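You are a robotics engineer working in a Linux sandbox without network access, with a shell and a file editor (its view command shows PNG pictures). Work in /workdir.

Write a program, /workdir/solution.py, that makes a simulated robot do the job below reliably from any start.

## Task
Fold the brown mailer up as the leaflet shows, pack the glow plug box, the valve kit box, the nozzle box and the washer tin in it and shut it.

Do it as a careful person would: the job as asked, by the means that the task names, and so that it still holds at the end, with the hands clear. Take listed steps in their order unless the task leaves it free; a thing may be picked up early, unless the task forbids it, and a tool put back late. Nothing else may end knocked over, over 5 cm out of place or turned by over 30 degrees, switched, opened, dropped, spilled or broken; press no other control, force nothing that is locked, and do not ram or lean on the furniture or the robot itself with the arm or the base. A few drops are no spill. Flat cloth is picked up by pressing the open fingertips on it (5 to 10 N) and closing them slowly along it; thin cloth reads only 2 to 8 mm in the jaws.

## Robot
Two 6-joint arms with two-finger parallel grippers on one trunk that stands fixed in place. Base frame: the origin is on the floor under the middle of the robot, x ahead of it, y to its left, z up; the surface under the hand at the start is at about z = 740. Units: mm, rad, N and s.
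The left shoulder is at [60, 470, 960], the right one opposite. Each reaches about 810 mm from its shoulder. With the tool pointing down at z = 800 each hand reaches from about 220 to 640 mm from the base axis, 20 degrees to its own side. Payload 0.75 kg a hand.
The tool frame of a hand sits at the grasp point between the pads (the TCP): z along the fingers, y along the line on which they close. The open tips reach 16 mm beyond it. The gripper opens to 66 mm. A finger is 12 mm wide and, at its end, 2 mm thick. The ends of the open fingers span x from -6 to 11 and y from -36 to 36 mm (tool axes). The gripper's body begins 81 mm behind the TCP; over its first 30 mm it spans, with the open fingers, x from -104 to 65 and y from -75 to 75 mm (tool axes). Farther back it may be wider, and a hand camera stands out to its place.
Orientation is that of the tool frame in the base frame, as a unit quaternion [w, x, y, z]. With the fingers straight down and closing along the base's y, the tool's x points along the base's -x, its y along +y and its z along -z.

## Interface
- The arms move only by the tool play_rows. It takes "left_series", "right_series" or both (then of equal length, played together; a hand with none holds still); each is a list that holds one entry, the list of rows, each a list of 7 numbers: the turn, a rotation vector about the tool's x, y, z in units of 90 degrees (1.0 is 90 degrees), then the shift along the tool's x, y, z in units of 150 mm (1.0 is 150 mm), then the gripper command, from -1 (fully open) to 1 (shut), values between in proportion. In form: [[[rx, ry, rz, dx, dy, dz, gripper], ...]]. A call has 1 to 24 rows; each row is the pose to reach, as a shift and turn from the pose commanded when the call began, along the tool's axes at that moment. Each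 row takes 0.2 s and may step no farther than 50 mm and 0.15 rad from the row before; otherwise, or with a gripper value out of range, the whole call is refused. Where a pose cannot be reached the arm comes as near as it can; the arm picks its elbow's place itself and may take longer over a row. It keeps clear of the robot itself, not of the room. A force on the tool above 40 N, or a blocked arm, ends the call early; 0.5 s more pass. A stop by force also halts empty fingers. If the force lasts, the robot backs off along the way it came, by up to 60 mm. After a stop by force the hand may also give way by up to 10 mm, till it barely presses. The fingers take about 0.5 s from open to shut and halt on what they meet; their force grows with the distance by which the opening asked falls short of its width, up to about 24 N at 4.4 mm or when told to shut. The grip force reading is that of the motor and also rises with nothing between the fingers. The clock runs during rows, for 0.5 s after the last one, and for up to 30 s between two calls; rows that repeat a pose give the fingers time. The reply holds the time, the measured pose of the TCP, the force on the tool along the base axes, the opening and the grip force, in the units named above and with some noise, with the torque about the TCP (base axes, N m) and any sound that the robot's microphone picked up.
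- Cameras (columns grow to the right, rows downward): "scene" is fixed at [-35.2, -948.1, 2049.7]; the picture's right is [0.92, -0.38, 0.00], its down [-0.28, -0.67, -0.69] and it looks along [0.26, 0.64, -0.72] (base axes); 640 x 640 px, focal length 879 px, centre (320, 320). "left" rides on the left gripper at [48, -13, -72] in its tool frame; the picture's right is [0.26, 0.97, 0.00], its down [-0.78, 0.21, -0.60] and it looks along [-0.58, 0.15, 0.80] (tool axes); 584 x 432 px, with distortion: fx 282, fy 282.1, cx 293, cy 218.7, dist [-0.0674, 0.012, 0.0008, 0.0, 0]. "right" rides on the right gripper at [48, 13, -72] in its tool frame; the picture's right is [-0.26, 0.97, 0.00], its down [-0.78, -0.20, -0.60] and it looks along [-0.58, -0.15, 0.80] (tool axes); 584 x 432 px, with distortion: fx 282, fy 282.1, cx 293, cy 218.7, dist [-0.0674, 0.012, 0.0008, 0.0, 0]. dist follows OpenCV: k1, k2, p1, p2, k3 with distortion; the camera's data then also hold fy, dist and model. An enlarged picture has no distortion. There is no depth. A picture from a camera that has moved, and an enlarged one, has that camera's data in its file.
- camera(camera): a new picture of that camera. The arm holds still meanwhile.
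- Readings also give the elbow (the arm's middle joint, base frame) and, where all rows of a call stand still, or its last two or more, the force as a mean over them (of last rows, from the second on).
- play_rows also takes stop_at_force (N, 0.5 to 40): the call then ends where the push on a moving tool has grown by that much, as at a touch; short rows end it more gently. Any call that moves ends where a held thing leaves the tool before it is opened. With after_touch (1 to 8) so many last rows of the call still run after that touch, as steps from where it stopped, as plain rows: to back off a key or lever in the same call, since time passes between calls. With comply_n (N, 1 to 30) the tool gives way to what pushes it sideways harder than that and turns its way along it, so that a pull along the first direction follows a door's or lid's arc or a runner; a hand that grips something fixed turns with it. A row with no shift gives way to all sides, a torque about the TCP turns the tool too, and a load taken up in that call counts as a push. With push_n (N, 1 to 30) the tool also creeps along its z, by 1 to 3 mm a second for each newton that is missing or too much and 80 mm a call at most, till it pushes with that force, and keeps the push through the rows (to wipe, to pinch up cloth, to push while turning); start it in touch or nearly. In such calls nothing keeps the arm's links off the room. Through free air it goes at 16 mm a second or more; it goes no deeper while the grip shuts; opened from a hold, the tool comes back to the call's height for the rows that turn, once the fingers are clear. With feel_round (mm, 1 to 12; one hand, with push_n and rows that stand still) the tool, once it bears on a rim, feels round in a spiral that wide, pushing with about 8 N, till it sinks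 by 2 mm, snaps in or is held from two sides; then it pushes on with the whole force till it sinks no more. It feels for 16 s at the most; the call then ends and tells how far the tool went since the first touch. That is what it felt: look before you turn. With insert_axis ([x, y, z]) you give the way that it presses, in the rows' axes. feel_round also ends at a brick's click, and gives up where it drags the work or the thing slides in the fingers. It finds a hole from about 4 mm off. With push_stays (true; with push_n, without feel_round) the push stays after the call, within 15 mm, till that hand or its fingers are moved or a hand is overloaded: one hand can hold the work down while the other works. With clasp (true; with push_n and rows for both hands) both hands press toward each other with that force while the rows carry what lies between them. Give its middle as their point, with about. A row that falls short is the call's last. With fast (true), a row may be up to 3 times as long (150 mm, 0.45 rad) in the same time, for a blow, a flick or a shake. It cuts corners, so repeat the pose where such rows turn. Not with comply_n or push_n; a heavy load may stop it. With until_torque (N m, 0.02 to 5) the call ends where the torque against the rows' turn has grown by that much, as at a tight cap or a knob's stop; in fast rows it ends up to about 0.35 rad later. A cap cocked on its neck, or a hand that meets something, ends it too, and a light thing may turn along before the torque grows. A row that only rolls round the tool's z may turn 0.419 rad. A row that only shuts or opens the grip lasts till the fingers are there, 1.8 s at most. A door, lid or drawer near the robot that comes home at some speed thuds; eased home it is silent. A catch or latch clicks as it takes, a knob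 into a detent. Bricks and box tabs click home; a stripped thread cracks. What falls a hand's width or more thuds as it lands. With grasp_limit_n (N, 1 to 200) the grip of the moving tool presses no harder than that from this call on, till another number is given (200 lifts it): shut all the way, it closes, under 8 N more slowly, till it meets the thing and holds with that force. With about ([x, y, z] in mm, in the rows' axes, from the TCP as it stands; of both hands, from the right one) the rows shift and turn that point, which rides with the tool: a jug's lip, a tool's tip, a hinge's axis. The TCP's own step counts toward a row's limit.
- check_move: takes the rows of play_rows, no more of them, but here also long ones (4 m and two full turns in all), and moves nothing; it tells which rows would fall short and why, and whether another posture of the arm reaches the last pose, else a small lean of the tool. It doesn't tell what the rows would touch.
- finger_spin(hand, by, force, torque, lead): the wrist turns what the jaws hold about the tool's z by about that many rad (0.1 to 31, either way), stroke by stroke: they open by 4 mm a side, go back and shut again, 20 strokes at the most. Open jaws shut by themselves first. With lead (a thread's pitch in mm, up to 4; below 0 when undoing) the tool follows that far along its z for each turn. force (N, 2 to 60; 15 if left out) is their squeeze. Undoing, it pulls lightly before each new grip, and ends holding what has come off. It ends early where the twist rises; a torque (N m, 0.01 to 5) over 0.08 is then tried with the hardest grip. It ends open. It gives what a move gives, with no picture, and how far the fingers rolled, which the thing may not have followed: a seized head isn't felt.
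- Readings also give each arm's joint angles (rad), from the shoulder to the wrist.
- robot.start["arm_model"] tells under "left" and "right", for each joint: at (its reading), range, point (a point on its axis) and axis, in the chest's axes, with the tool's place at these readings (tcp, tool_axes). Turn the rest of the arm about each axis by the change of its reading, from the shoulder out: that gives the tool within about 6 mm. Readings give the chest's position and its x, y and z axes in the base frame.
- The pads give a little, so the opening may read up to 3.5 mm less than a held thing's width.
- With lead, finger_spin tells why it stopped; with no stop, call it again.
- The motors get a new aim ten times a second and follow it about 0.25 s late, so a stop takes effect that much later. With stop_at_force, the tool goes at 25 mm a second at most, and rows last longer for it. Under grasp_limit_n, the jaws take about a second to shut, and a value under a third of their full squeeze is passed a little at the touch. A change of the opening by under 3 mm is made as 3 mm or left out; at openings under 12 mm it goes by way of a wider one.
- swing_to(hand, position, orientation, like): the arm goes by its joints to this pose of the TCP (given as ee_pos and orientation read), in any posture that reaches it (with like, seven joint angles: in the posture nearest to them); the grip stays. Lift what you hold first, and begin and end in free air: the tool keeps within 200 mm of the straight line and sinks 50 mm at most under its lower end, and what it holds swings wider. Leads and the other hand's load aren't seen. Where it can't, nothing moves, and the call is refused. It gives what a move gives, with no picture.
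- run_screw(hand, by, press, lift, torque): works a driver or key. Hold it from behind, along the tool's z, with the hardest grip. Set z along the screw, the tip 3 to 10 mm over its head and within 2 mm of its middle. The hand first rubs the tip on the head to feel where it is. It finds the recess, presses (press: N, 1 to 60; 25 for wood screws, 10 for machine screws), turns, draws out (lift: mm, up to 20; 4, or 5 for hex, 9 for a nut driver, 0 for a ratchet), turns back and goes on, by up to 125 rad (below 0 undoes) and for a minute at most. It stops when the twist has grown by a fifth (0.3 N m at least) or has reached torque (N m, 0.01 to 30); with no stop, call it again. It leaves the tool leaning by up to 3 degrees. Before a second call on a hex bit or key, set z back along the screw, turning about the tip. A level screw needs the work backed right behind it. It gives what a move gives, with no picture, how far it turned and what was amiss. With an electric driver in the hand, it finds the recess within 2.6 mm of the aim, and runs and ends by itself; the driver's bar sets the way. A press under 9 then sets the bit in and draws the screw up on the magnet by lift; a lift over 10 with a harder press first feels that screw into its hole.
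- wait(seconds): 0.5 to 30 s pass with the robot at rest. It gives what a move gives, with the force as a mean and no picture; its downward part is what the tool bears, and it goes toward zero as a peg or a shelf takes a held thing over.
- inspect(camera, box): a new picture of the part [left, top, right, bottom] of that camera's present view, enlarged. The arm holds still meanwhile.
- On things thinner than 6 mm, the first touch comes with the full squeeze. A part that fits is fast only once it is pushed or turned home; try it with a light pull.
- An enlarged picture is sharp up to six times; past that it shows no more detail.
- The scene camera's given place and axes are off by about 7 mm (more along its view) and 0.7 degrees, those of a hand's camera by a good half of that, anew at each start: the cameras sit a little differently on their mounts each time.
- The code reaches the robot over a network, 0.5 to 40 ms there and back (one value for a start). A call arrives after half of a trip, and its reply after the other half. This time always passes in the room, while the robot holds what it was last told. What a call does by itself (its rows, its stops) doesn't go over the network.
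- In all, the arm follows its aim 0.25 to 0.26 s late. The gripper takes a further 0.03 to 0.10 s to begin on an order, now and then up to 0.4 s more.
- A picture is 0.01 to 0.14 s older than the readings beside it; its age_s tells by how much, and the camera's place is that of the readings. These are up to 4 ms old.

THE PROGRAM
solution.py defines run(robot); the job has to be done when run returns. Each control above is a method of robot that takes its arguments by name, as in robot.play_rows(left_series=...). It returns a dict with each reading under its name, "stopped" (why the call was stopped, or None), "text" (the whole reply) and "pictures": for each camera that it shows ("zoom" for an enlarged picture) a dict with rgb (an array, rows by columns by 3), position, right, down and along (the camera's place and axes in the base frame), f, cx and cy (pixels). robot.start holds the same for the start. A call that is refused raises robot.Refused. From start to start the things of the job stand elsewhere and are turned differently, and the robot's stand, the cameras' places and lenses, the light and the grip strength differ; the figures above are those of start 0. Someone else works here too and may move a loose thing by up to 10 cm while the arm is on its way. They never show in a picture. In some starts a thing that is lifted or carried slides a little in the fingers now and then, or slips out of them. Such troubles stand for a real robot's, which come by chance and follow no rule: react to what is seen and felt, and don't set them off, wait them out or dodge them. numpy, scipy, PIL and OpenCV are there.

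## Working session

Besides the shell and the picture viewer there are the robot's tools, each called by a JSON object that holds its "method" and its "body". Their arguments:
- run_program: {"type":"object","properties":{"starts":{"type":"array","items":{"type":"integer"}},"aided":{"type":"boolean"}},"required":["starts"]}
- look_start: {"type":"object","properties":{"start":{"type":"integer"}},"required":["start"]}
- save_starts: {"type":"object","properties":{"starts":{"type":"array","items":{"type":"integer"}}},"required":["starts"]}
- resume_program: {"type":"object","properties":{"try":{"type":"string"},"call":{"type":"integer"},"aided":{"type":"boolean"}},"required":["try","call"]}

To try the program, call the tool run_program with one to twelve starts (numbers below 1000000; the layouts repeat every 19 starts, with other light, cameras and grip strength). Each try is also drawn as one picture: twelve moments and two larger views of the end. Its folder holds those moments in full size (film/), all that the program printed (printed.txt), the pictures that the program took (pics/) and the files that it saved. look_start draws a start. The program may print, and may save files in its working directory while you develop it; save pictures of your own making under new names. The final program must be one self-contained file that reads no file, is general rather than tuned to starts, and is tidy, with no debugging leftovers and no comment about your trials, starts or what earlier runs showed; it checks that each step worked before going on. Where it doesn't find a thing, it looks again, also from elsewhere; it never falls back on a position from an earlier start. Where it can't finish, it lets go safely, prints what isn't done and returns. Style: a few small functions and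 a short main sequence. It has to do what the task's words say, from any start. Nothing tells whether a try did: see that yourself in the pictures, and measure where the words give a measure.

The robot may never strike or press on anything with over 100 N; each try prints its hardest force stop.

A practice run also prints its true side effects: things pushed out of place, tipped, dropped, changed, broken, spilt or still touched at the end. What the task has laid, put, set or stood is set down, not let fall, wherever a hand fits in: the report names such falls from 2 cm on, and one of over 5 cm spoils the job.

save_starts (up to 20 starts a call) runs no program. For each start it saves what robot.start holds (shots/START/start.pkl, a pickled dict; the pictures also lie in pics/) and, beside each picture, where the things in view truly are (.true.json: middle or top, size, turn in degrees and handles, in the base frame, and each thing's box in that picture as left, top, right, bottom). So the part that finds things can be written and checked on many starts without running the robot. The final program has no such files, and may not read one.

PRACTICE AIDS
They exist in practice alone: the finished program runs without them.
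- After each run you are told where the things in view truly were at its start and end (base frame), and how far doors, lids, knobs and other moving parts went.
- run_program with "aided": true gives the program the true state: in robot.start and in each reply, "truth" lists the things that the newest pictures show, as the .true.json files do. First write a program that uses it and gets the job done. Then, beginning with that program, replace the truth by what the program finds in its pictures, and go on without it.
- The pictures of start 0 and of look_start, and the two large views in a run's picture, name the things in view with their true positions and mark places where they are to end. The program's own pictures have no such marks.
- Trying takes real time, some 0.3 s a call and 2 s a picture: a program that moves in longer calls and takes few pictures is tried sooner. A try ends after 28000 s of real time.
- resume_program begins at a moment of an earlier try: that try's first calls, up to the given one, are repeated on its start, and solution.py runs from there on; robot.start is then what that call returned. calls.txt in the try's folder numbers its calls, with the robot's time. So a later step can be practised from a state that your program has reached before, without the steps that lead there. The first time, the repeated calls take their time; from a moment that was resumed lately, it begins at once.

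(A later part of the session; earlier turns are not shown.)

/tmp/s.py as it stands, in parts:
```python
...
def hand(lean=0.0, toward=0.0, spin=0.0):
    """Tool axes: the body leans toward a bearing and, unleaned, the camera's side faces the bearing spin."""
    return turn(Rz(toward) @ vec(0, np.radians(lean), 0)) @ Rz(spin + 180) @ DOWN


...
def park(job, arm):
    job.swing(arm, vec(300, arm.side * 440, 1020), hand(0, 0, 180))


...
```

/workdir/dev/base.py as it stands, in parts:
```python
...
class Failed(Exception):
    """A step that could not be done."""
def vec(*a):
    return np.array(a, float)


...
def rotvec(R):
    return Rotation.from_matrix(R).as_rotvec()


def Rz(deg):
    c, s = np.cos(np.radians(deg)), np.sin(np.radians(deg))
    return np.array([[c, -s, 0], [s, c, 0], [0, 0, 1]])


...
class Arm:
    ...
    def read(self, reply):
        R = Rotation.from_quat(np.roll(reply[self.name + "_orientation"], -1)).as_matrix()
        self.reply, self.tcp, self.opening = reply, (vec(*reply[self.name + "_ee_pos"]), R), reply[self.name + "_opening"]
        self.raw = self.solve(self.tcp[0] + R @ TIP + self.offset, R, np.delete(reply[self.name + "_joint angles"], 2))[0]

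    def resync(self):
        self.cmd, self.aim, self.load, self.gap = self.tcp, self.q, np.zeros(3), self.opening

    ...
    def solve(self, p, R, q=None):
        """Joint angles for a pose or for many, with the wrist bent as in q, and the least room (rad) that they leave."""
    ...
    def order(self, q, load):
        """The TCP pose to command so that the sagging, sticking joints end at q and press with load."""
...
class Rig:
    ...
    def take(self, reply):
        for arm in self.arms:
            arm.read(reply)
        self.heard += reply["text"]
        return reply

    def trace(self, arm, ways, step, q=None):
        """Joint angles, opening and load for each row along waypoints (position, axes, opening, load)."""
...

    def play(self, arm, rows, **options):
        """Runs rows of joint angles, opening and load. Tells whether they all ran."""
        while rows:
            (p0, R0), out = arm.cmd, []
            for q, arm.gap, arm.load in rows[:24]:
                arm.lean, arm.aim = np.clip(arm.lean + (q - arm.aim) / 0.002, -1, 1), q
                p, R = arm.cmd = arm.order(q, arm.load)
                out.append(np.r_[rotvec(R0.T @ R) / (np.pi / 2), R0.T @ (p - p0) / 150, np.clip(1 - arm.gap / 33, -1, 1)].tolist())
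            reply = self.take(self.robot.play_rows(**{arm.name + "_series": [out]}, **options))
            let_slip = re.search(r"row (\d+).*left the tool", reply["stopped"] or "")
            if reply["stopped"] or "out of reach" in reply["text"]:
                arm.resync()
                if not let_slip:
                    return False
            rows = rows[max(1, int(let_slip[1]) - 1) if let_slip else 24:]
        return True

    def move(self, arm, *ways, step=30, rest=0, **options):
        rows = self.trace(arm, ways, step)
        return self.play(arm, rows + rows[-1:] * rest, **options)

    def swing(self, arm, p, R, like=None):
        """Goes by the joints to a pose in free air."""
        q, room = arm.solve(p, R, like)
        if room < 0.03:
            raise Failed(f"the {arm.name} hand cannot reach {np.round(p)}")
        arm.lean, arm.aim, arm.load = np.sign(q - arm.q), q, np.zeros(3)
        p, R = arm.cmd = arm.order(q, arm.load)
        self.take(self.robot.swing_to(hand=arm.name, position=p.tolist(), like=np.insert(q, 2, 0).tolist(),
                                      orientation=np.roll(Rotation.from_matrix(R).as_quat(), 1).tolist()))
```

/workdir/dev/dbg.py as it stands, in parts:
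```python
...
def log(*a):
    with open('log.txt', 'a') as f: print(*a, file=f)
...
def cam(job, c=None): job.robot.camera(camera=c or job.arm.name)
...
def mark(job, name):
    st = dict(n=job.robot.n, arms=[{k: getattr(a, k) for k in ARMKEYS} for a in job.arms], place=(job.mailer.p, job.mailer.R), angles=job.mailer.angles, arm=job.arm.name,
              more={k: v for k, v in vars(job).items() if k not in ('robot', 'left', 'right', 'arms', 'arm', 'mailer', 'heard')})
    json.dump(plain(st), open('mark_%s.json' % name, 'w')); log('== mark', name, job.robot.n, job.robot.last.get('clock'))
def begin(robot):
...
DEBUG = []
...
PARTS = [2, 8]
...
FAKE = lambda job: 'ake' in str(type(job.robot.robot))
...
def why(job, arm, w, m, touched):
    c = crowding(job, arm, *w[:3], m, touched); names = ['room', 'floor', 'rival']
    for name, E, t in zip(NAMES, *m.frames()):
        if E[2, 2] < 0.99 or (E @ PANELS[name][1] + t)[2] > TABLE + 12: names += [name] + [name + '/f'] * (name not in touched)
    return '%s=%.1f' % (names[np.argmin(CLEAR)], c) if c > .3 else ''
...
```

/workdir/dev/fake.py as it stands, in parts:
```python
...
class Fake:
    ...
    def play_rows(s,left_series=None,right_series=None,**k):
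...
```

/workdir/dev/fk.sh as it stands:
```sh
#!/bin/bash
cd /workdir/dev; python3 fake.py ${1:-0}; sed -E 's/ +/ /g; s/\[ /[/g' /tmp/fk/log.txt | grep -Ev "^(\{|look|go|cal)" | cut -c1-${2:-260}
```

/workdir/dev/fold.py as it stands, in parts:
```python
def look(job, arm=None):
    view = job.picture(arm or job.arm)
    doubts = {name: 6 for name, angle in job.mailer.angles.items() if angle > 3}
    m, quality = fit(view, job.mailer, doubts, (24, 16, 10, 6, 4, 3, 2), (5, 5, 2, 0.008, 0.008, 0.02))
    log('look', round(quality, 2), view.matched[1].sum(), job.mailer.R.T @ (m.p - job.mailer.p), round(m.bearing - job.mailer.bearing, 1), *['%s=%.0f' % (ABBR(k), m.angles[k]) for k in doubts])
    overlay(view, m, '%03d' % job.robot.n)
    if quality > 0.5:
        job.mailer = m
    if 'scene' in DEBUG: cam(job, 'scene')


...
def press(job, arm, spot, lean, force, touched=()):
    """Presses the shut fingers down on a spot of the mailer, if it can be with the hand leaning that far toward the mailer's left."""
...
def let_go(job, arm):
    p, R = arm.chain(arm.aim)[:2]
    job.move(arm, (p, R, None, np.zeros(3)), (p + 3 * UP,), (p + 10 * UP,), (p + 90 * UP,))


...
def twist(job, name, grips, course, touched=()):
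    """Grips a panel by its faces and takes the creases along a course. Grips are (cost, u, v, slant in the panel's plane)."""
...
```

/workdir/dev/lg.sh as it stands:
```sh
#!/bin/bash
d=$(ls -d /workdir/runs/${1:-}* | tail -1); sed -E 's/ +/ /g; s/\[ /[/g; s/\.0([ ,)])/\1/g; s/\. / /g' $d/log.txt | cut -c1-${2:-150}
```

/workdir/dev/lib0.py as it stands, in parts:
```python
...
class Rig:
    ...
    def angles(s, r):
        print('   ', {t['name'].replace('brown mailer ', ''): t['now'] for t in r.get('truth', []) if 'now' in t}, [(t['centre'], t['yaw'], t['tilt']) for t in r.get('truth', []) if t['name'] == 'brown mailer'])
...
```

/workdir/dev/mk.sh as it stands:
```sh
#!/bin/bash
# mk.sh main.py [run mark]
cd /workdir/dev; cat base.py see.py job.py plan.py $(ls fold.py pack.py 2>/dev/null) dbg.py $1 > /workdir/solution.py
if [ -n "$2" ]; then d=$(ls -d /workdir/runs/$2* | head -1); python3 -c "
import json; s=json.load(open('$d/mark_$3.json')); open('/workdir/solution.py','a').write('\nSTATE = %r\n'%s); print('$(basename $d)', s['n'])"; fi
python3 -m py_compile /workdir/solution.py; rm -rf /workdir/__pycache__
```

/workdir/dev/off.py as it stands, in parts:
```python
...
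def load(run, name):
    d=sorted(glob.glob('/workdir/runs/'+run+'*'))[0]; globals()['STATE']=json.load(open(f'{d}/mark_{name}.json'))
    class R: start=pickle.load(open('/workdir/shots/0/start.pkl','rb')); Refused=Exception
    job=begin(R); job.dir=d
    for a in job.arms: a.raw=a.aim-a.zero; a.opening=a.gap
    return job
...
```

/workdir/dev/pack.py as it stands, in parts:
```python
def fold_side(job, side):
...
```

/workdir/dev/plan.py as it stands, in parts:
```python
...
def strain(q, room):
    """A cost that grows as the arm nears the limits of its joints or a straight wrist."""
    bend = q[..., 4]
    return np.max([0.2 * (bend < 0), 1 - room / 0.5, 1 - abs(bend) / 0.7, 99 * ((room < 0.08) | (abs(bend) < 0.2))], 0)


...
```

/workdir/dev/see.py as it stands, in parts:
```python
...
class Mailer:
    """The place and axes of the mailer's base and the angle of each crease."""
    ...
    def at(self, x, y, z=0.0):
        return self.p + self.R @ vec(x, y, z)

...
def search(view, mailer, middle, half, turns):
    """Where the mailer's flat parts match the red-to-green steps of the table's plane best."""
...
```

```bash
cd /workdir/dev; cat see.py dbg.py; cat fake.py | head -60; cat l3.sh
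```

```text
def panels():
    """The blank's panels: parent, a point on the crease, the way from the crease to the far edge, and the outline."""
    def both(half):
        return half + [(x, -y) for x, y in half[::-1]]

    found = {"base": (None, (0, 0), (1, 0), both([(-54, 93), (54, 93)])),
             "front": ("base", (-54, 0), (-1, 0), both([(-112, 11), (-112, 91), (-54, 91)])),
             "back": ("base", (54, 0), (1, 0), both([(54, 91), (112, 91)])),
             "lid": ("back", (112, 0), (1, 0), both([(112, 83), (217, 83)])),
             "flap": ("lid", (217, 0), (1, 0), both([(217, 78), (250, 78), (263, 73), (268.5, 60)]))}
    ear = [(57, 90), (57, 141.5), (94, 141.5), (108, 116), (109.5, 90)]
    for s, side in ((1, "L"), (-1, "R")):
        for name, parent, x, y, outline in (
                ("front ear", "front", -83, 90, [(-x, y) for x, y in ear]), ("back ear", "back", 83, 90, ear),
                ("wing", "lid", 175, 82, [(113, 82), (121, 101), (132, 113), (145, 124), (158, 132), (193, 132), (209.5, 82)]),
                ("outer", "base", 0, 93, [(-55.5, 93), (-55.5, 151), (55.5, 151), (55.5, 93)]),
                ("top", "outer" + side, 0, 151, [(-55.5, 151), (-52, 158), (52, 158), (55.5, 151)]),
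                ("inner", "top" + side, 0, 158, [(-51.5, 158), (-49, 216.5), (49, 216.5), (51.5, 158)])):
            found[name + side] = (parent, (x, s * y), (0, s), [(x, s * y) for x, y in outline])
    return {name: (parent, vec(*at, 1.5), vec(*way, 0), cv2.convexHull(np.array(outline, "f4"))[:, 0].astype(float))
            for name, (parent, at, way, outline) in found.items()}


def rims(step=4):
    """Points along every panel's outline, with the outward direction and the panel's number."""
    rows = []
    for k, (_, _, _, outline) in enumerate(PANELS.values()):
        for a, b in zip(outline, np.roll(outline, -1, 0)):
            length = np.linalg.norm(b - a)
            t, n = (b - a) / length, max(1, int((length - 3) / step))
            rows += [(*(a + t * (1.5 + f * (length - 3))), 1.5, t[1], -t[0], 0, k) for f in (np.arange(n) + 0.5) / n]
    rows = np.array(rows)
    x, y = np.abs(rows[:, :2]).T
    rows = rows[~((rows[:, 0] < -111) & (y < 13) | (y > 216) & (x > 15) & (x < 41))]
    return rows[:, :3], rows[:, 3:6], rows[:, 6].astype(int)


PANELS = panels()
NAMES = list(PANELS)
RIM, RIM_OUT, RIM_PANEL = rims()


def width(name):
    """How far a panel reaches from its crease."""
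    _, at, way, outline = PANELS[name]
    return ((outline - at[:2]) @ way[:2]).max()


class Mailer:
    """The place and axes of the mailer's base and the angle of each crease."""

    def __init__(self, p, R, angles=None):
        self.p, self.R, self.angles = p, R, dict(angles or dict.fromkeys(NAMES, 0.0))

    @property
    def bearing(self):
        return np.degrees(np.arctan2(self.R[1, 0], self.R[0, 0]))

    def at(self, x, y, z=0.0):
        return self.p + self.R @ vec(x, y, z)

    def bent(self, changes):
        """The mailer with other angles at some creases, and shifted or turned by the changes dx, dy and turn."""
        angles = {**self.angles, **changes}
        return Mailer(self.p + vec(angles.pop("dx", 0), angles.pop("dy", 0), 0), Rz(angles.pop("turn", 0)) @ self.R, angles)

    def frames(self):
        """For each panel the turn and shift that take it from the flat blank into the room."""
        found = {"base": (self.R, self.at(0, 0))}
        folds = turn([cross(way, UP) * np.radians(self.angles[name]) for name, (_, _, way, _) in PANELS.items()])
        for E, (name, (parent, crease, _, _)) in zip(folds[1:], list(PANELS.items())[1:]):
            R, t = found[parent]
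            found[name] = (R @ E, t + R @ (crease - E @ crease))
        return np.array([f[0] for f in found.values()]), np.array([f[1] for f in found.values()])

    def frame(self, name):
        """A panel's point on its crease and its axes: away from the crease, along it, and out of the inner face."""
        parent, at, way, _ = PANELS[name]
        R, t = (a[NAMES.index(name)] for a in self.frames())
        return R @ at + t, R @ np.c_[way, cross(UP, way), UP]

    def rim(self, eye):
        """The outline points on the faces turned to the eye, their outward directions and the faces' normals."""
        R, t = (a[RIM_PANEL] for a in self.frames())
        P, normal = np.einsum("nij,nj->ni", R, RIM) + t, R[:, :, 2]
        normal = normal * np.sign(((eye - P) * normal).sum(1))[:, None]
        return P + 1.5 * normal, np.einsum("nij,nj->ni", R, RIM_OUT), normal

    def meets(self, eye, P):
        """How far along the lines of sight through P the first panel lies (1 is at P)."""
        first = np.full(len(P), np.inf)
        for R, t, (_, _, _, outline) in zip(*self.frames(), PANELS.values()):
            e, d = (eye - t) @ R, (P - eye) @ R
            f = (1.5 + 1.5 * np.sign(e[2]) - e[2]) / (d[:, 2] + 1e-9)
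            hit, side = (e + f[:, None] * d)[:, None, :2] - outline, np.roll(outline, -1, 0) - outline
            inside = (side[:, 0] * hit[..., 1] - side[:, 1] * hit[..., 0] > 0).all(1) & (f > 0)
            first = np.where(inside, np.minimum(first, f), first)
        return first


class View:
    """A picture and the place it was taken from."""

    def __init__(self, picture, pose=None):
        self.picture = picture
        axes = Rotation.from_matrix(np.c_[picture["right"], picture["down"], picture["along"]]).as_matrix()
        self.p, self.R = pose or (vec(*picture["position"]), axes)
        self.rgb = cv2.GaussianBlur(picture["rgb"].astype("f4"), (0, 0), 0.7) + 8
        self.red = np.clip(np.log(self.rgb[..., 0] / self.rgb[..., 1]), -0.2, 0.25)
        glare = np.clip((self.rgb[..., 0] - 245) / 12, 0, 1) * np.clip((255 - self.rgb[..., 2]) / 25, 0, 1)
        self.red = np.where(glare > 0, np.maximum(self.red, 0.2 * glare), self.red).astype("f4")
        self.free = np.ones(self.red.shape, "f4")

    def project(self, P, pose=None):
        p, R = pose or (self.p, self.R)
        c, C = self.picture, (P - p) @ R
        x, y = C[..., 0] / np.maximum(C[..., 2], 1), C[..., 1] / np.maximum(C[..., 2], 1)
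        k1, k2, p1, p2, k3 = c.get("dist", np.zeros(5))
        r = np.minimum(x * x + y * y, 3)
        f = 1 + r * (k1 + r * (k2 + r * k3))
        x, y = x * f + 2 * p1 * x * y + p2 * (r + 2 * x * x), y * f + p1 * (r + 2 * y * y) + 2 * p2 * x * y
        return np.stack([c["cx"] + c["f"] * x - 0.5, c["cy"] + c.get("fy", c["f"]) * y - 0.5], -1)

    def hide_fingers(self, p, R, opening):
        for s in (1, -1):
            corners = p + (FINGER * vec(1, s, 1) + vec(0, s * opening / 2, 0)) @ R.T
            hull = cv2.convexHull(self.project(corners).clip(-3000, 3000).astype("i4"))
            cv2.fillConvexPoly(self.free, hull, 0)
        self.free = cv2.erode(self.free, np.ones((17, 17)))

    def chart(self, middle, half, cell, z=TABLE):
        """The pixels that show a square of the level plane z; rows run along x and columns along y."""
        g = np.arange(-half, half, cell)
        return self.project(np.stack(np.broadcast_arrays(middle[0] + g[:, None], middle[1] + g, z), -1))


def sample(image, uv):
    uv = np.asarray(uv, "f4").reshape(len(uv), -1, 2)
    return cv2.remap(image, uv[..., 0], uv[..., 1], cv2.INTER_LINEAR)


def largest(mask):
    labels = ndimage.label(mask)[0]
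    return labels == 1 + np.bincount(labels.ravel(), minlength=2)[1:].argmax()


def visible(view, mailer):
    """Which outline points can be seen, and which of them stand against something else than card."""
    P, out, normal = mailer.rim(view.p)
    ray = (P - view.p) / np.linalg.norm(P - view.p, axis=1)[:, None]
    slant = -(ray * normal).sum(1)
    seen = (sample(view.free, view.project(P))[:, 0] > 0.99) & (mailer.meets(view.p, P) > 0.985) & (slant > 0.15)
    behind = mailer.meets(view.p, P + out * (4 / np.maximum(slant, 0.4))[:, None])
    return seen & (behind > 1.04), np.isinf(behind)


def edges(view, mailer, reach):
    """Searches across the outline for the picture's edge: its pixels, their normals and how clear it is."""
    seen, clear = visible(view, mailer)
    index = np.flatnonzero(seen & (clear | (reach <= 4)))
    P, out, normal = (a[index] for a in mailer.rim(view.p))
    if len(index) < 5:
        return index, P[:, :2], P[:, :2], np.zeros(len(index))
    uv = view.project(P)
    t = view.project(P + cross(out, normal)) - uv
    n = t[:, ::-1] * (1, -1) / np.linalg.norm(t, axis=1)[:, None]
    n *= np.sign((n * (view.project(P + out) - uv)).sum(1))[:, None]
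    s = np.arange(-reach - 3.5, reach + 3.6, 0.5)
    line = uv[:, None] + s[:, None] * n[:, None]
    rgb, red, free, s = sample(view.rgb, line), sample(view.red, line), sample(view.free, line), s[7:-7]
    a, b = rgb[:, 5:-9], rgb[:, 9:-5]
    step = np.linalg.norm(a - b, axis=2) / (np.linalg.norm(rgb[:, 2:-12] + rgb[:, 12:-2], axis=2) + 100) * 2
    gate = np.where(clear[index, None], np.clip((red[:, :-14] - red[:, 14:]) / 0.2, 0, 1), 0.6)
    score = step * gate * free[:, :-14] * free[:, 14:] * (1 - 0.3 * (s / reach) ** 2)
    i, k = np.arange(len(index)), score.argmax(1).clip(1, len(s) - 2)
    bend = np.minimum(step[i, k - 1] - 2 * step[i, k] + step[i, k + 1], -1e-6)
    shift = s[k] + np.clip(0.25 * (step[i, k - 1] - step[i, k + 1]) / bend, -0.3, 0.3)
    return index, uv + shift[:, None] * n, n, np.clip(score[i, k] / 0.06 - 0.6, 0, 1)


def settle(misses, x, weight, noise):
    """A robust Gauss-Newton step on parameters of unit spread; gives them and the misses that remain."""
    e = misses(x)
    J = np.stack([(misses(x + d) - e) / 1e-3 for d in np.eye(len(x)) * 1e-3], 1)
    for _ in range(4):
        w = weight / (1 + (e / noise) ** 2) ** 2 / (2 * noise) ** 2
        d = -np.linalg.solve(J.T @ (J * w[:, None]) + np.eye(len(x)), J.T @ (w * e) + x)
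        x, e = x + d, e + J @ d
    return x, e


def fit(view, first, doubts, reaches, spread=(20, 20, 1.5, 0.005, 0.005, 0.1)):
    """Moves the mailer and the creases named in doubts (degrees) till the outline lies on the picture's edges."""
    spread = np.r_[spread, list(doubts.values())]
    x = np.zeros(len(spread))

    def model(x):
        x = x * spread
        angles = {**first.angles, **{name: first.angles[name] + d for name, d in zip(doubts, x[6:])}}
        return Mailer(first.p + x[:3], turn(x[3:6]) @ first.R, angles)

    for reach in reaches:
        index, uv, n, weight = edges(view, model(x), reach)
        x, e = settle(lambda x: ((view.project(model(x).rim(view.p)[0][index]) - uv) * n).sum(1), x, weight, max(reach / 4, 0.6))
    view.matched = (index, (weight > 0.3) & (np.abs(e) < 1.5))
    return model(x), view.matched[1].sum() / max(len(index), 60)


def fit_lens(arm, pictures):
    """Finds how the camera truly sits on the hand from the outline of the open fingers."""
    view, spread = View({**pictures[0], "rgb": np.max([p["rgb"] for p in pictures], 0)}), np.repeat([3.5, 0.005], 3)
    lines = (((-5, 0, 0), (10, 0, 0), 0.15, 0.85), ((5, 2.4, 0), (0.21, 0.4, -1), 2, 30), ((-5, 0, 0), (-0.35, 0.09, -1), 2, 30))
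    P, along = np.array([[(vec(*p) + vec(0, arm.opening / 2, 0) + k * vec(*d)) * (1, s, 1), vec(*d) * (1, s, 1)]
                         for s in (1, -1) for p, d, a, b in lines for k in np.linspace(a, b, 9)]).transpose(1, 0, 2)
    x, lens = np.zeros(6), lambda x: (arm.mount[0] + x[:3] * spread[:3], turn(x[3:] * spread[3:]) @ arm.mount[1])
    for reach in (40, 25, 15, 8, 4, 3, 2):
        uv = view.project(P, lens(x))
        n = (view.project(P + along / 10, lens(x)) - uv)[:, ::-1] * (1, -1)
        n *= (np.sign((n * (uv - uv.reshape(2, -1, 2).mean(1).repeat(27, 0))).sum(1)) / np.linalg.norm(n, axis=1))[:, None]
        s = np.arange(-reach - 1, reach + 1.1, 0.25)
        light = sample(view.rgb.max(2), uv[:, None] + s[:, None] * n[:, None])
        rise = light[:, 8:] - light[:, :-8]
        uv = uv + s[4:-4][rise.argmax(1), None] * n
        x, e = settle(lambda x: ((view.project(P, lens(x)) - uv) * n).sum(1), x, rise.max(1) > 15, max(reach / 4, 0.4))
    if (np.abs(e) < 1).mean() < 0.7:
        raise Failed(f"the {arm.name} fingers were not found in the picture")
    arm.lens = lens(x)


def search(view, mailer, middle, half, turns):
    """Where the mailer's flat parts match the red-to-green steps of the table's plane best."""
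    uv = view.chart(middle, half + 300, 4, TABLE + 3)
    chart, known = sample(view.red, uv), sample(view.free, uv)
    chart = cv2.GaussianBlur((np.where(np.abs(chart) > 0.249, 0.1, chart) * known).astype("f4"), (0, 0), 1.2)
    level, sky, best = Mailer(np.zeros(3), np.eye(3), mailer.angles), vec(0, 0, 1e5), (-np.inf,)
    P, out, _ = level.rim(sky)
    lone = np.isinf(level.meets(sky, P + 7 * out)) & (P[:, 2] < 6)
    for angle in turns:
        pattern = np.zeros((151, 151), "f4")
        for sign in (1, -1):
            np.add.at(pattern, tuple(np.round(((P - sign * 7 * out)[lone] @ Rz(angle).T)[:, :2] / 4 + 75).astype(int).T), sign)
        match = cv2.matchTemplate(chart, pattern, cv2.TM_CCORR)
        i, j = np.unravel_index(match.argmax(), match.shape)
        best = max(best, (match[i, j], middle[0] - half + 4 * i, middle[1] - half + 4 * j, angle))
    return Mailer(vec(*best[1:3], TABLE), Rz(best[3]), mailer.angles)


import json, base64, zlib, pickle
np.set_printoptions(precision=1, suppress=True, linewidth=200)
def log(*a):
    with open('log.txt', 'a') as f: print(*a, file=f)
ABBR = lambda n: ''.join(w[0] for w in n.replace('brown mailer ', '').split()).upper()
JOBS = [None]
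class Spy:
    def __init__(s, robot, n): s.robot, s.n, s.start, s.Refused, s.T, s.scene, s.line = robot, n, robot.start, robot.Refused, {}, None, ''
    def __getattr__(s, name):
        def call(**k):
            try: r = getattr(s.robot, name)(**k)
            except s.Refused as e:
                log('  REFUSED', name, e); raise
            s.n += 1; s.last = r
            if 'scene' in r.get('pictures', {}): s.scene = r['pictures']['scene']
            extra = [l for l in r['text'].split('\n') if l and not l.startswith(('left_', 'right_', 'chest', 'clock', 'left joints', 'right joints', 'stops so'))]
            if (extra or r['stopped']) and name not in ('camera', 'inspect'): log('  TXT', s.n, r.get('clock'), extra, r['stopped'])
            if r.get('truth'):
                T = {t['name']: t for t in r['truth']}; s.T.update(T); b = T.get('brown mailer')
                line = ' '.join('%s=%.0f' % (ABBR(n), t['now']) for n, t in sorted(T.items()) if 'now' in t and abs(t['now']) > .5) + ' ' + str(b and (*b['centre'], b['yaw']+90, b['tilt']))
                new = {ABBR(n): t['now'] for n, t in s.T.items() if 'now' in t}; old = s.line or {}
                if b: new.update(x=b['centre'][0], y=b['centre'][1], z=b['centre'][2], yaw=b['yaw']+90, tilt=b['tilt'])
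                ch = {k: v for k, v in new.items() if abs(v - old.get(k, 0)) > (2.5 if v > 20 else 1.5)}
                if ch: log('   #%d' % s.n, ' '.join('%s=%.0f' % kv for kv in ch.items()))
                s.line = {**old, **ch}
            return r
        return call
def cam(job, c=None): job.robot.camera(camera=c or job.arm.name)
def zoom(job, P, size):
    s = job.robot
    if s.scene is None: s.camera(camera='scene')
    c = s.scene; d = np.asarray(P, float)-c['position']; z = d@c['along']
    u, v = c['cx']+c['f']*(d@c['right'])/z, c['cy']+c['f']*(d@c['down'])/z; w = size/2*c['f']/z
    u = np.clip(u, w, 640-w); v = np.clip(v, w, 640-w)
    s.inspect(camera='scene', box=[int(u-w), int(v-w), int(u+w), int(v+w)])
def show(job, tag='', arm=None):
    arm = arm or job.arm; m = job.mailer; p, R = arm.pose; pa, Ra = arm.chain(arm.aim)[:2]; r = arm.reply; h = R[:, 1]*arm.opening/2
    log(tag, r['clock'], 'tips', m.R.T@(p+h-m.at(0, 0)), m.R.T@(p-h-m.at(0, 0)), 'err', m.R.T@(p-pa), 'F', m.R.T@np.array(r.get(arm.name+'_mean force', r[arm.name+'_wrist_force'])), 'T', m.R.T@np.array(r[arm.name+'_torque'])*10, 'op', arm.opening, r[arm.name+'_finger_force'])
def overlay(view, m, tag):
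    im = np.ascontiguousarray(view.picture['rgb'][..., ::-1]); im = (255*(im/255.)**.8).astype('u1')
    idx, ok = view.matched
    for (u, v), o in zip(view.project(m.rim(view.p)[0][idx]), ok): cv2.circle(im, (int(u*16), int(v*16)), 14, (255, 255, 0) if o else (0, 0, 255), -1, cv2.LINE_AA, 4)
    cv2.imwrite('ov_%s.jpg' % tag, im)
def plain(o):
    if isinstance(o, Bench): return {'B': base64.b64encode(zlib.compress(pickle.dumps({k: np.round(v).astype('i2') if np.ndim(v) == 2 else v for k, v in vars(o).items()}))).decode()}
    if isinstance(o, np.ndarray): return {'@': o.tolist()}
    if isinstance(o, tuple): return {'()': [plain(x) for x in o]}
    if isinstance(o, list): return [plain(x) for x in o]
    if isinstance(o, dict): return {k: plain(v) for k, v in o.items()}
    return o.item() if isinstance(o, np.generic) else o
def unplain(o):
    if isinstance(o, list): return [unplain(x) for x in o]
    if not isinstance(o, dict): return o
    if 'B' in o:
        b = Bench.__new__(Bench); vars(b).update(pickle.loads(zlib.decompress(base64.b64decode(o['B'])))); return b
    return np.array(o['@']) if '@' in o else tuple(unplain(x) for x in o['()']) if '()' in o else {k: unplain(v) for k, v in o.items()}
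ARMKEYS = 'offset q0 limits points axes R0 p0 zero lean load cmd aim gap mount lens wrist links'.split()
def mark(job, name):
    st = dict(n=job.robot.n, arms=[{k: getattr(a, k) for k in ARMKEYS} for a in job.arms], place=(job.mailer.p, job.mailer.R), angles=job.mailer.angles, arm=job.arm.name,
              more={k: v for k, v in vars(job).items() if k not in ('robot', 'left', 'right', 'arms', 'arm', 'mailer', 'heard')})
    json.dump(plain(st), open('mark_%s.json' % name, 'w')); log('== mark', name, job.robot.n, job.robot.last.get('clock'))
def begin(robot):
    st = unplain(globals().get('STATE'))
    spy = Spy(robot, st['n'] if st else 0); spy.last = robot.start
    if not st:
        JOBS[0] = Job(spy); return JOBS[0]
    job = JOBS[0] = Job.__new__(Job); job.robot, job.heard, job.arms = spy, '', []
    for name, d in zip(('left', 'right'), st['arms']):
        a = Arm.__new__(Arm); a.name, a.side = name, 1 if name == 'left' else -1; a.offset = np.zeros(3); vars(a).update(d)
        if 'links' not in d:
            t, _, _, (_, s, e, _, w, _) = a.chain(np.zeros(6)); u = e-s; a.wrist, a.links = t-w, (np.linalg.norm(u), np.linalg.norm(w-e), np.arctan2(u[0], u[2]))
        a.read(robot.start); job.arms.append(a)
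    job.left, job.right = job.arms; job.arm = getattr(job, st['arm']); job.mailer = Mailer(*st['place'], st['angles']); vars(job).update(st['more'])
    return job
TRUE = {'front': 'front wall', 'back': 'back wall', 'lid': 'lid', 'flap': 'tuck flap'}
for s_, w_ in (('L', 'left'), ('R', 'right')):
    TRUE.update({k+s_: w_+' '+v for k, v in {'front ear': 'front ear', 'back ear': 'back ear', 'wing': 'lid wing', 'outer': 'outer wall', 'top': 'wall top', 'inner': 'inner wall'}.items()})
def truth(job):
    for k, v in TRUE.items():
        t = job.robot.T.get('brown mailer '+v)
        if t: job.mailer.angles[k] = t['now']
DEBUG = []
def dbg(job, tag):
    if tag in DEBUG: show(job, tag)
    if tag+'!' in DEBUG: show(job, tag); cam(job)
PARTS = [2, 8]
QMIN = [0.7]
def T(job, *names): return {n: job.robot.T.get('brown mailer ' + TRUE[n], {}).get('now') for n in names}
FAKE = lambda job: 'ake' in str(type(job.robot.robot))
CLEAR = []
def why(job, arm, w, m, touched):
    c = crowding(job, arm, *w[:3], m, touched); names = ['room', 'floor', 'rival']
    for name, E, t in zip(NAMES, *m.frames()):
        if E[2, 2] < 0.99 or (E @ PANELS[name][1] + t)[2] > TABLE + 12: names += [name] + [name + '/f'] * (name not in touched)
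    return '%s=%.1f' % (names[np.argmin(CLEAR)], c) if c > .3 else ''
def explain(job, arm, build, options, touched):
    for o in options:
        ways, ms = build(*o); out = []
        for w, m in zip(ways, ms):
            q, room = arm.solve(*w[:2]); s = strain(q, room); jump = len(out) and np.abs(q - q_).max() > 1.3; q_ = q; out.append('JUMP' * int(jump) + ('%.1f%s' % (s, q) if s > .9 else '') + why(job, arm, w, m, touched))
        log('  why', o, out)
def draw_bench(job, path='bench.png'):
    b = job.bench; im = np.dstack([np.where(b.clear < 0, b.height * 2, 0), np.where(b.clear > 0, 80 + b.clear / 2, 0), 150 * (b.board > 0) + 100 * (b.support(np.indices(b.clear.shape).transpose(1, 2, 0) * 4 + b.corner) < 0)]).clip(0, 255).astype('u1')
    for i, j in ((job.mailer.rim(UP * 1e5)[0][:, :2] - b.corner) / 4).round().astype(int): im[i, j] = 255
    cv2.imwrite(path, im[::-1, ::-1])
def leaning(job, R):
    z = -job.mailer.R.T @ R[:, 2]; lean, toward = np.degrees(np.arccos(np.clip(z[2], -1, 1))), np.degrees(np.arctan2(z[1], z[0]))
    x = turn(Rz(toward) @ vec(0, -np.radians(lean), 0)) @ job.mailer.R.T @ R[:, 0]
    return int(round(lean)), int(round(toward)), int(round(np.degrees(np.arctan2(x[1], x[0]))))
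# dry run of solution.py against a kinematic stand-in that draws what the program believes
import sys,pickle,json,numpy as np,os,cv2,traceback
os.makedirs('/tmp/fk',exist_ok=True); os.chdir('/tmp/fk'); open('log.txt','w').close()
ns={}; exec(compile(open('/workdir/solution.py').read(),'/workdir/solution.py','exec'),ns)
from scipy.spatial.transform import Rotation as Rot
class Fake:
    class Refused(Exception): pass
    def __init__(s,n):
        s.start=pickle.load(open(f'/workdir/shots/{n}/start.pkl','rb')); s.things=json.load(open(f'/workdir/shots/{n}/pics/000_scene.true.json'))['things']
        t=[t for t in s.things if t['name']=='brown mailer'][0]; s.place=(*t['centre'][:2],t['yaw']+90)
        s.r={k:v for k,v in s.start.items() if k!='pictures'}; s.A={h:ns['Arm'](h,s.start) for h in ('left','right')}; s.t=0; s.calls=0; s.pics=0; s.trail=[]
        st=ns['unplain'](ns.get('STATE'))
        if st:
            for h,d in zip(('left','right'),st['arms']): s.A[h].raw=d['aim']-d['zero']; s.set(h,*d['cmd']); s.r[h+'_opening']=d['gap']
            s.start.update(s.r)
    def set(s,h,p,R,q=None):
        a=s.A[h]; a.cmd=(p,R); q,m=a.solve(p+R@ns['TIP'],R,a.raw if q is None else q); a.raw=q
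        job=ns['JOBS'][0]
        if job is not None:
            b=getattr(job,h)
            if not hasattr(b,'fix'): pass
        s.r[h+'_joint angles']=np.insert(q,2,0).tolist(); s.r[h+'_ee_pos']=p.tolist(); s.r[h+'_orientation']=np.roll(Rot.from_matrix(R).as_quat(),1).tolist()
    def rep(s):
        job=ns['JOBS'][0]; s.calls+=1; s.r['clock']=round(s.t,1); s.r['text']='clock'; s.r['stopped']=None
        for a in job.arms: p,R=a.chain(a.aim-a.zero)[:2]; p=p-a.offset; s.r[a.name+'_ee_pos']=(p-R@ns['TIP']).tolist(); s.r[a.name+'_orientation']=np.roll(Rot.from_matrix(R).as_quat(),1).tolist(); s.r[a.name+'_joint angles']=np.insert(a.aim-a.zero,2,0).tolist(); s.r[a.name+'_opening']=max(s.r[a.name+'_opening'],2.5)
        return dict(s.r)
    def play_rows(s,left_series=None,right_series=None,**k):
        for h,S in (('left',left_series),('right',right_series)):
            if S is None: continue
            p0,R0=s.A[h].cmd; pp,RR=p0,R0; n=len(S[0])
            for row in S[0]:
                p=p0+R0@np.array(row[3:6])*150; R=R0@Rot.from_rotvec(np.array(row[:3])*np.pi/2).as_matrix()
                assert np.linalg.norm(p-pp)<50 and Rot.from_matrix(RR.T@R).magnitude()<.15,('step',p-pp,Rot.from_matrix(RR.T@R).magnitude())
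                pp,RR=p,R; s.r[h+'_opening']=33*(1-row[6])
            s.set(h,p,R)
        s.t+=.5+.2*n; return s.rep()
    def swing_to(s,hand,position,orientation,like=None):
        s.set(hand,np.array(position),Rot.from_quat(np.roll(orientation,-1)).as_matrix(),np.delete(like,2)); s.t+=2; return s.rep()
    def wait(s,seconds): s.t+=seconds; return s.rep()
    def camera(s,camera):
        job=ns['JOBS'][0]; pic=dict(s.start['pictures'][camera]); s.pics+=1
        if camera!='scene':
            a=getattr(job,camera); p,R=a.chain(a.raw)[:2]; p,R=p-a.offset+R@a.mount[0],R@a.mount[1]; pic.update(position=p.tolist(),right=R[:,0],down=R[:,1],along=R[:,2])
            m=job.mailer if any(job.mailer.angles.values()) or ns.get('STATE') or np.linalg.norm(job.mailer.p[:2]-s.place[:2])>30 else ns['Mailer'](np.r_[s.place[:2],740],ns['Rz'](s.place[2]))
            v=ns['View'](pic,a.eye(a.q) if ns.get('STATE') or m is job.mailer else None); im=np.zeros_like(pic['rgb']); im[:]=(85,125,95); polys=[]
            for R,t,(_,_,_,o) in zip(*m.frames(),ns['PANELS'].values()):
                o=np.concatenate([np.linspace(a,b,8,endpoint=False) for a,b in zip(o,np.roll(o,-1,0))])
                z=1.5+1.5*np.sign(((v.p-t)@R)[2]-1.5); P=np.c_[o,np.full(len(o),z)]@R.T+t; polys.append((P[:,2].max()>746,-np.linalg.norm(P.mean(0)-v.p),v.project(P),.6+.4*abs(R[:,2]@[.3,.4,.87])))
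            for _,_,uv,k in sorted(polys,key=lambda p:p[:2]): cv2.fillPoly(im,[(uv.clip(-2000,2000)*16).astype('i4')],(205*k,165*k,120*k),cv2.LINE_AA,4)
            pic['rgb']=im
        return dict(clock=s.t,text='',stopped=None,pictures={camera:pic})
    def inspect(s,camera,box): return dict(clock=s.t,text='',stopped=None,pictures={'zoom':s.start['pictures'][camera]})
for n in sys.argv[1:]:
    ns['JOBS'][0]=None; ns['fit_lens']=lambda *a:None; f=Fake(int(n))
    try: ns['run'](f); print('ok',n,f.calls,'calls',f.pics,'pics',round(f.t),'s')
    except Exception as e: print(n,'FAILED',repr(e),[(f.name,f.lineno) for f in traceback.extract_tb(e.__traceback__)[1:]])
#!/bin/bash
/workdir/dev/lg.sh "$1" ${2:-130} | grep -v -E '^(thread|go|choose| why)' | paste -sd'|' | sed 's/| #[0-9]*/;/g; s/ None|/\n/g' | sed -E "s,tips \[[^]]*\] ,,g; s, T \[[^]]*\] op [0-9. ]*,,g"
```

```bash
cd /workdir; sed -n '333,342p' runs/066_start0/calls.txt | cut -c1-250; grep -n "out of reach" runs/066_start0/log.txt | head -3 | cut -c1-700; ls runs/066_start0 | head -20
```

```text
333 732.8 s play_rows
334 733.9 s play_rows
335 739.3 s play_rows
336 744.7 s play_rows
337 750.0 s play_rows
338 753.7 s play_rows
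339 753.7 s camera
340 755.3 s play_rows
341 760.7 s play_rows
342 766.0 s play_rows
22:  TXT 338 753.7 ['right hand out of reach, approached as far as the arm can: row 16 (row 16: the arm would meet the other arm; short by 7.0 mm and 0.035 rad)'] None
24:  TXT 340 755.3 ['right hand out of reach, approached as far as the arm can: row 4 (row 4: the arm would meet the other arm; short by 10.0 mm and 0.0 rad)'] None
calls.txt
film
film.png
log.txt
mark_turned.json
ov_318.jpg
ov_326.jpg
ov_339.jpg
ov_347.jpg
ov_363.jpg
pics
printed.txt
solution.py
```

```bash
cd /workdir/dev; python3 - <<'E'
import re
s=open('base.py').read()
a=s.index('    def play(self, arm, rows'); b=s.index('    def swing(')
s=s[:a]+'''    def play(self, arm, rows, **options):
        """Runs rows of joint angles, opening and load."""
        while rows:
            (p0, R0), out = arm.cmd, []
            rows = [(arm.aim, arm.gap, arm.load)] * arm.halted + rows
            for q, arm.gap, arm.load in rows[:24]:
                arm.lean, arm.aim, arm.halted = np.clip(arm.lean + (q - arm.aim) / 0.002, -1, 1), q, False
                p, R = arm.cmd = arm.order(q, arm.load)
                out.append(np.r_[rotvec(R0.T @ R) / (np.pi / 2), R0.T @ (p - p0) / 150, np.clip(1 - arm.gap / 33, -1, 1)].tolist())
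            reply = self.take(self.robot.play_rows(**{arm.name + "_series": [out]}, **options))
            let_slip = re.search(r"row (\\d+).*left the tool", reply["stopped"] or "")
            if reply["stopped"] or "out of reach" in reply["text"]:
                arm.resync()
                if not let_slip:
                    raise Failed(f"the {arm.name} hand was stopped ({reply['stopped'] or 'out of reach'})")
            rows = rows[max(1, int(let_slip[1]) - 1) if let_slip else 24:]

    def move(self, arm, *ways, step=30, rest=0, **options):
        rows = self.trace(arm, ways, step)
        self.play(arm, rows + rows[-1:] * rest, **options)

'''+s[b:]
s=s.replace("self.cmd, self.aim, self.load, self.gap = self.tcp, self.q, np.zeros(3), self.opening","self.cmd, self.aim, self.load, self.gap, self.halted = self.tcp, self.q, np.zeros(3), self.opening, True")
open('base.py','w').write(s)
s=open('dbg.py').read()
s=s.replace("a.offset = np.zeros(3); vars(a).update(d)","a.offset = np.zeros(3); a.halted = False; vars(a).update(d)")
open('dbg.py','w').write(s)
s=open('fold.py').read()
s=s.replace("""    if quality > 0.5:
        job.mailer = m
    if 'scene' in DEBUG: cam(job, 'scene')""","""    if 'scene' in DEBUG or quality < 0.3: cam(job, 'scene')
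    if quality < 0.3 and not FAKE(job):
        raise Failed("the mailer is not as it should be")
    if quality > 0.45:
        job.mailer = m""")
open('fold.py','w').write(s)
E
cat > m11.py <<'E'
def run(robot):
    job = begin(robot); L, Rt = job.arms; m = job.mailer; PARTS[0] = 1
    press(job, L, (0, 87.5, 62), 0, 24, ['topL', 'innerL', 'outerL', 'front earL', 'back earL']); let_go(job, L)
    job.mailer.angles.update(outerL=90, topL=81, innerL=99, front=85, back=85)
    let_go(job, Rt); park(job, Rt); m = job.mailer
    d = vec(385, 170, 740) - m.p
    twist(job, 'front', [(abs(s) / 40 + abs(v) / 80, 34, v, s) for s in (0, -15, 15) for v in (0, -30, 30)], {'front': (85,) * 4, 'turn': (0, 90, 180, 180), 'dx': (0, 0, d[0], d[0]), 'dy': (0, 40, d[1], d[1])})
    look(job); park(job, L); mark(job, 'carried')
    press(job, Rt, (0, 25, 3), 45, 27); mark(job, 'turned')
    fold_side(job, 'R'); cam(job, 'scene'); mark(job, 'box')
E
./mk.sh m11.py 064 so; ./fk.sh 0 200
```

```text
064_start0 315
ok 0 93 calls 14 pics 255 s
thread 0.1 [(0.0, 1, 42, 46), (0.0, 1, 42, 46)]
choose 0.13 [34, 0, 0, -1]
gripped 2.5
[85. 180. -8.3 -26.3]
== mark carried 337 46.0
thread 5.63 [(0.6, 40, 110, -149), (4.7, 40, 90, -134)]
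== mark turned 344 70.4
choose 1.43 [44, -4, -90, 8]
lifter [0. 0.5 3.6]
lifter [0. -2.4 0.3]
choose 1.44 [44, -4, -90, 8]
thread 1.87 [(0.3, 40, -50, 0), (0.0, 40, -50, -15), (0.1, 40, -70, -30), (0.0, 28, -89, -60), (0.0, 28, -89, -75), (0.0, 40, -89, -75), (0.2, 28, -109, -90), (0.6, 40, -109, -90)]
thread 2.98 [(1.3, 28, -90, 15), (0.9, 28, -90, 30), (0.3, 28, -90, 30), (0.0, 28, -90, 30), (0.0, 28, -90, 30), (0.0, 28, -90, 30), (0.0, 28, -70, 45), (0.1, 40, -70, 45)]
== mark earsR 382 168.8
choose 5.29 [37, -15, -24, 1]
 why [37, -15, -24, 1] ['', '', '', '', '', '', 'rival=3.6', '', '']
 why (37, 0, 0, -1) ['', '', '', '', 'JUMP99.0[0.5 0.4 1.7 -0.2 1. -3. ]flap=2.5', 'flap=7.5', 'flap=8.1', 'flap=6.9', 'JUMP']
 why (37, 0, 0, 1) ['', '', '', 'wingR=0.4', 'lid=3.0', 'flap=6.8', 'lid=7.4', 'flap=6.4', '']
gripped 2.5
[92. 3. 28.]
choose 3.49 [-11, -15, 0, 1]
gripped 2.5
[64. 58. 0.]
== mark twR 403 216.1
choose 1.57 [0, 10, -1]
pinch 237.4 tips [-0.2 -89.4 21.9] [-0.2 -86.9 21.9] err [-0.1 -0. 0.1] F [0.3 0.9 1. ] T [-0.1 0.3 -0.1] op 2.5 0.1
down 238.9 tips [-0.2 -89.4 22. ] [-0.2 -86.9 22. ] err [-0.1 -0. 0.1] F [0.3 0.9 1. ] T [-0.1 0.3 -0.1] op 2.5 0.1
thread 0.31 [(0.0, 0, -46, 75), (0.2, 14, 166, 75)]
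== mark box 422 255.30000000000007
```

```bash
cd /workdir/dev; cat > t8.py <<'E'
def run(robot):
    job = begin(robot); L, Rt = job.arms; m = job.mailer; PARTS[0] = 1
    job.mailer.angles.update(outerL=90, topL=81, innerL=99, front=85, back=85)
    park(job, Rt); park(job, L)
    m = job.mailer = Mailer(vec(385, 170, 740), Rz(149), m.angles); log({k: round(v) for k, v in m.angles.items()}.items())
    for spot in ((0, 25), (-20, 25), (-25, 0), (-25, 45)):
      for lean, toward in ((45, 90), (30, 90), (30, 120), (15, 120)):
        out = []
        for spin in range(0, 360, 45):
            R = m.R @ hand(lean, toward, spin); p = m.at(*spot, 6); q, room = Rt.solve(p, R)
            out.append('%.1f %s' % (min(9, strain(q, room)), why(job, Rt, (p, R, 0), m, ())))
        log(spot, lean, toward, out)
E
./mk.sh t8.py 064 so; ./fk.sh 0 400
```

```text
064_start0 315
ok 0 2 calls 0 pics 4 s
dict_items([('base', 0), ('front', 85), ('back', 85), ('lid', 0), ('flap', 0), ('front earL', 90), ('back earL', 92), ('wingL', 0), ('outerL', 90), ('topL', 81), ('innerL', 99), ('front earR', 0), ('back earR', 0), ('wingR', 0), ('outerR', 0), ('topR', 0), ('innerR', 0)])
(0, 25) 45 90 ['0.7 wingL=9.0', '0.7 front earL/f=8.5', '0.7 lid=7.8', '0.7 outerL/f=8.5', '0.7 wingL=8.8', '0.7 front earL/f=7.9', '0.7 back earL/f=8.8', '0.7 lid=8.5']
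(0, 25) 30 90 ['9.0 lid=9.0', '9.0 lid=8.8', '9.0 wingL=8.7', '9.0 outerL/f=7.6', '9.0 lid=8.1', '9.0 wingL=8.9', '9.0 topL/f=8.9', '9.0 lid=7.8']
(0, 25) 30 120 ['9.0 topL=5.8', '9.0 innerL/f=4.8', '9.0 topL=7.3', '9.0 topL/f=8.5', '9.0 flap=7.0', '9.0 wingL=7.7', '9.0 front=4.3', '9.0 front earL/f=7.8']
(0, 25) 15 120 ['9.0 lid=0.9', '9.0 lid=1.4', '9.0 lid=9.0', '9.0 lid=7.6', '9.0 flap=8.3', '9.0 wingL=7.5', '9.0 lid=8.8', '9.0 wingL=2.8']
(-20, 25) 45 90 ['0.7 outerL=6.8', '0.7 front earL/f=9.0', '0.7 front earL/f=7.3', '0.7 front earL/f=8.7', '0.7 outerL=6.8', '0.7 front earL/f=7.7', '9.0 back earL/f=9.0', '0.7 front earL/f=8.0']
(-20, 25) 30 90 ['9.0 topL/f=7.8', '9.0 outerL/f=7.6', '9.0 wingL=4.5', '9.0 flap=8.4', '9.0 topL/f=7.8', '9.0 front earL/f=7.1', '9.0 topL/f=8.9', '9.0 front/f=8.4']
(-20, 25) 30 120 ['9.0 front/f=8.5', '9.0 front/f=6.7', '9.0 front/f=8.3', '9.0 front/f=8.8', '9.0 wingL=8.9', '9.0 front/f=8.6', '9.0 front/f=8.8', '9.0 front earL/f=7.5']
(-20, 25) 15 120 ['9.0 front/f=2.0', '9.0 front/f=7.5', '9.0 front=0.4', '9.0 front/f=7.3', '9.0 lid=8.2', '9.0 wingL=8.7', '9.0 ', '9.0 front/f=7.5']
(-25, 0) 45 90 ['9.0 innerL=8.5', '9.0 outerL=8.8', '9.0 front earL=8.9', '9.0 outerL=8.8', '9.0 outerL=8.0', '9.0 front/f=8.9', '9.0 topL=7.3', '9.0 front/f=8.5']
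(-25, 0) 30 90 ['9.0 outerL=6.3', '9.0 innerL=8.4', '9.0 innerL=6.1', '9.0 front=8.4', '9.0 lid=8.9', '9.0 wingL=8.4', '9.0 lid=1.8', '9.0 innerL=8.0']
(-25, 0) 30 120 ['9.0 front/f=8.7', '9.0 front/f=7.5', '9.0 outerL=8.7', '9.0 front=8.1', '9.0 front=7.5', '9.0 front=8.0', '9.0 front/f=8.6', '9.0 front/f=8.4']
(-25, 0) 15 120 ['9.0 front/f=8.1', '9.0 front/f=7.0', '9.0 front/f=7.2', '9.0 front/f=8.7', '9.0 flap=8.8', '9.0 front/f=8.6', '9.0 front/f=7.2', '9.0 front/f=8.2']
(-25, 45) 45 90 ['9.0 innerL/f=8.9', '9.0 innerL/f=8.9', '9.0 front earL/f=7.6', '9.0 innerL/f=8.9', '9.0 innerL/f=8.9', '9.0 outerL/f=8.8', '9.0 front earL/f=8.9', '9.0 outerL/f=8.8']
(-25, 45) 30 90 ['0.8 outerL/f=8.5', '0.8 outerL/f=8.8', '0.8 front earL/f=9.0', '0.8 innerL/f=9.0', '0.8 lid=8.9', '0.8 topL/f=8.4', '9.0 outerL/f=8.9', '0.8 front earL/f=8.9']
(-25, 45) 30 120 ['9.0 front earL/f=8.8', '9.0 topL/f=8.3', '9.0 front earL/f=8.9', '9.0 front earL/f=8.8', '9.0 innerL/f=8.2', '9.0 topL/f=8.7', '9.0 front earL/f=8.6', '9.0 innerL/f=8.8']
(-25, 45) 15 120 ['9.0 front/f=8.1', '9.0 front/f=7.0', '9.0 front/f=7.2', '9.0 topL/f=8.8', '9.0 flap=8.8', '9.0 front earL/f=8.9', '9.0 innerL/f=8.9', '9.0 topL/f=8.8']
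```

```bash
cd /workdir/dev; grep -o '"name": "brown mailer lid"[^}]*}' ../shots/0/pics/000_scene.true.json | head -2; python3 -c "
import json
for t in json.load(open('/workdir/shots/0/pics/000_scene.true.json'))['things']:
    if 'lid' in t['name'] or 'tuck' in t['name']: print(t)"
sed -i 's/press(job, Rt, (0, 25, 3), 45, 27); mark/press(job, Rt, (0, 87, 62), 45, 24, ["topL", "innerL", "outerL", "front earL", "back earL"]); mark/' m11.py; ./mk.sh m11.py 064 so; ./fk.sh 0 200 | grep -E 'ok|FAIL|thread|choose|why' | cut -c1-120
```

```text
064_start0 315
ok 0 90 calls 14 pics 240 s
thread 0.1 [(0.0, 1, 42, 46), (0.0, 1, 42, 46)]
choose 0.13 [34, 0, 0, -1]
thread 0.51 [(0.1, 40, 70, 166), (0.3, 40, 70, -179)]
choose 1.19 [50, -4, -90, 8]
choose 1.4 [50, -4, -90, 8]
thread 2.04 [(0.3, 41, -49, 0), (0.0, 41, -49, -15), (0.1, 40, -69, -30), (0.0, 28, -89, -60), (0.0, 28, -89, -75), (0.0
thread 2.92 [(1.3, 28, -89, 15), (0.9, 28, -89, 30), (0.3, 28, -89, 30), (0.0, 28, -89, 30), (0.0, 28, -89, 30), (0.0, 2
choose 0.54 [37, -15, 0, 1]
choose 3.45 [-11, -15, 0, 1]
choose 0.78 [0, 10, -1]
thread 0.3 [(0.0, 0, -66, 60), (0.2, 14, 120, 45)]
```

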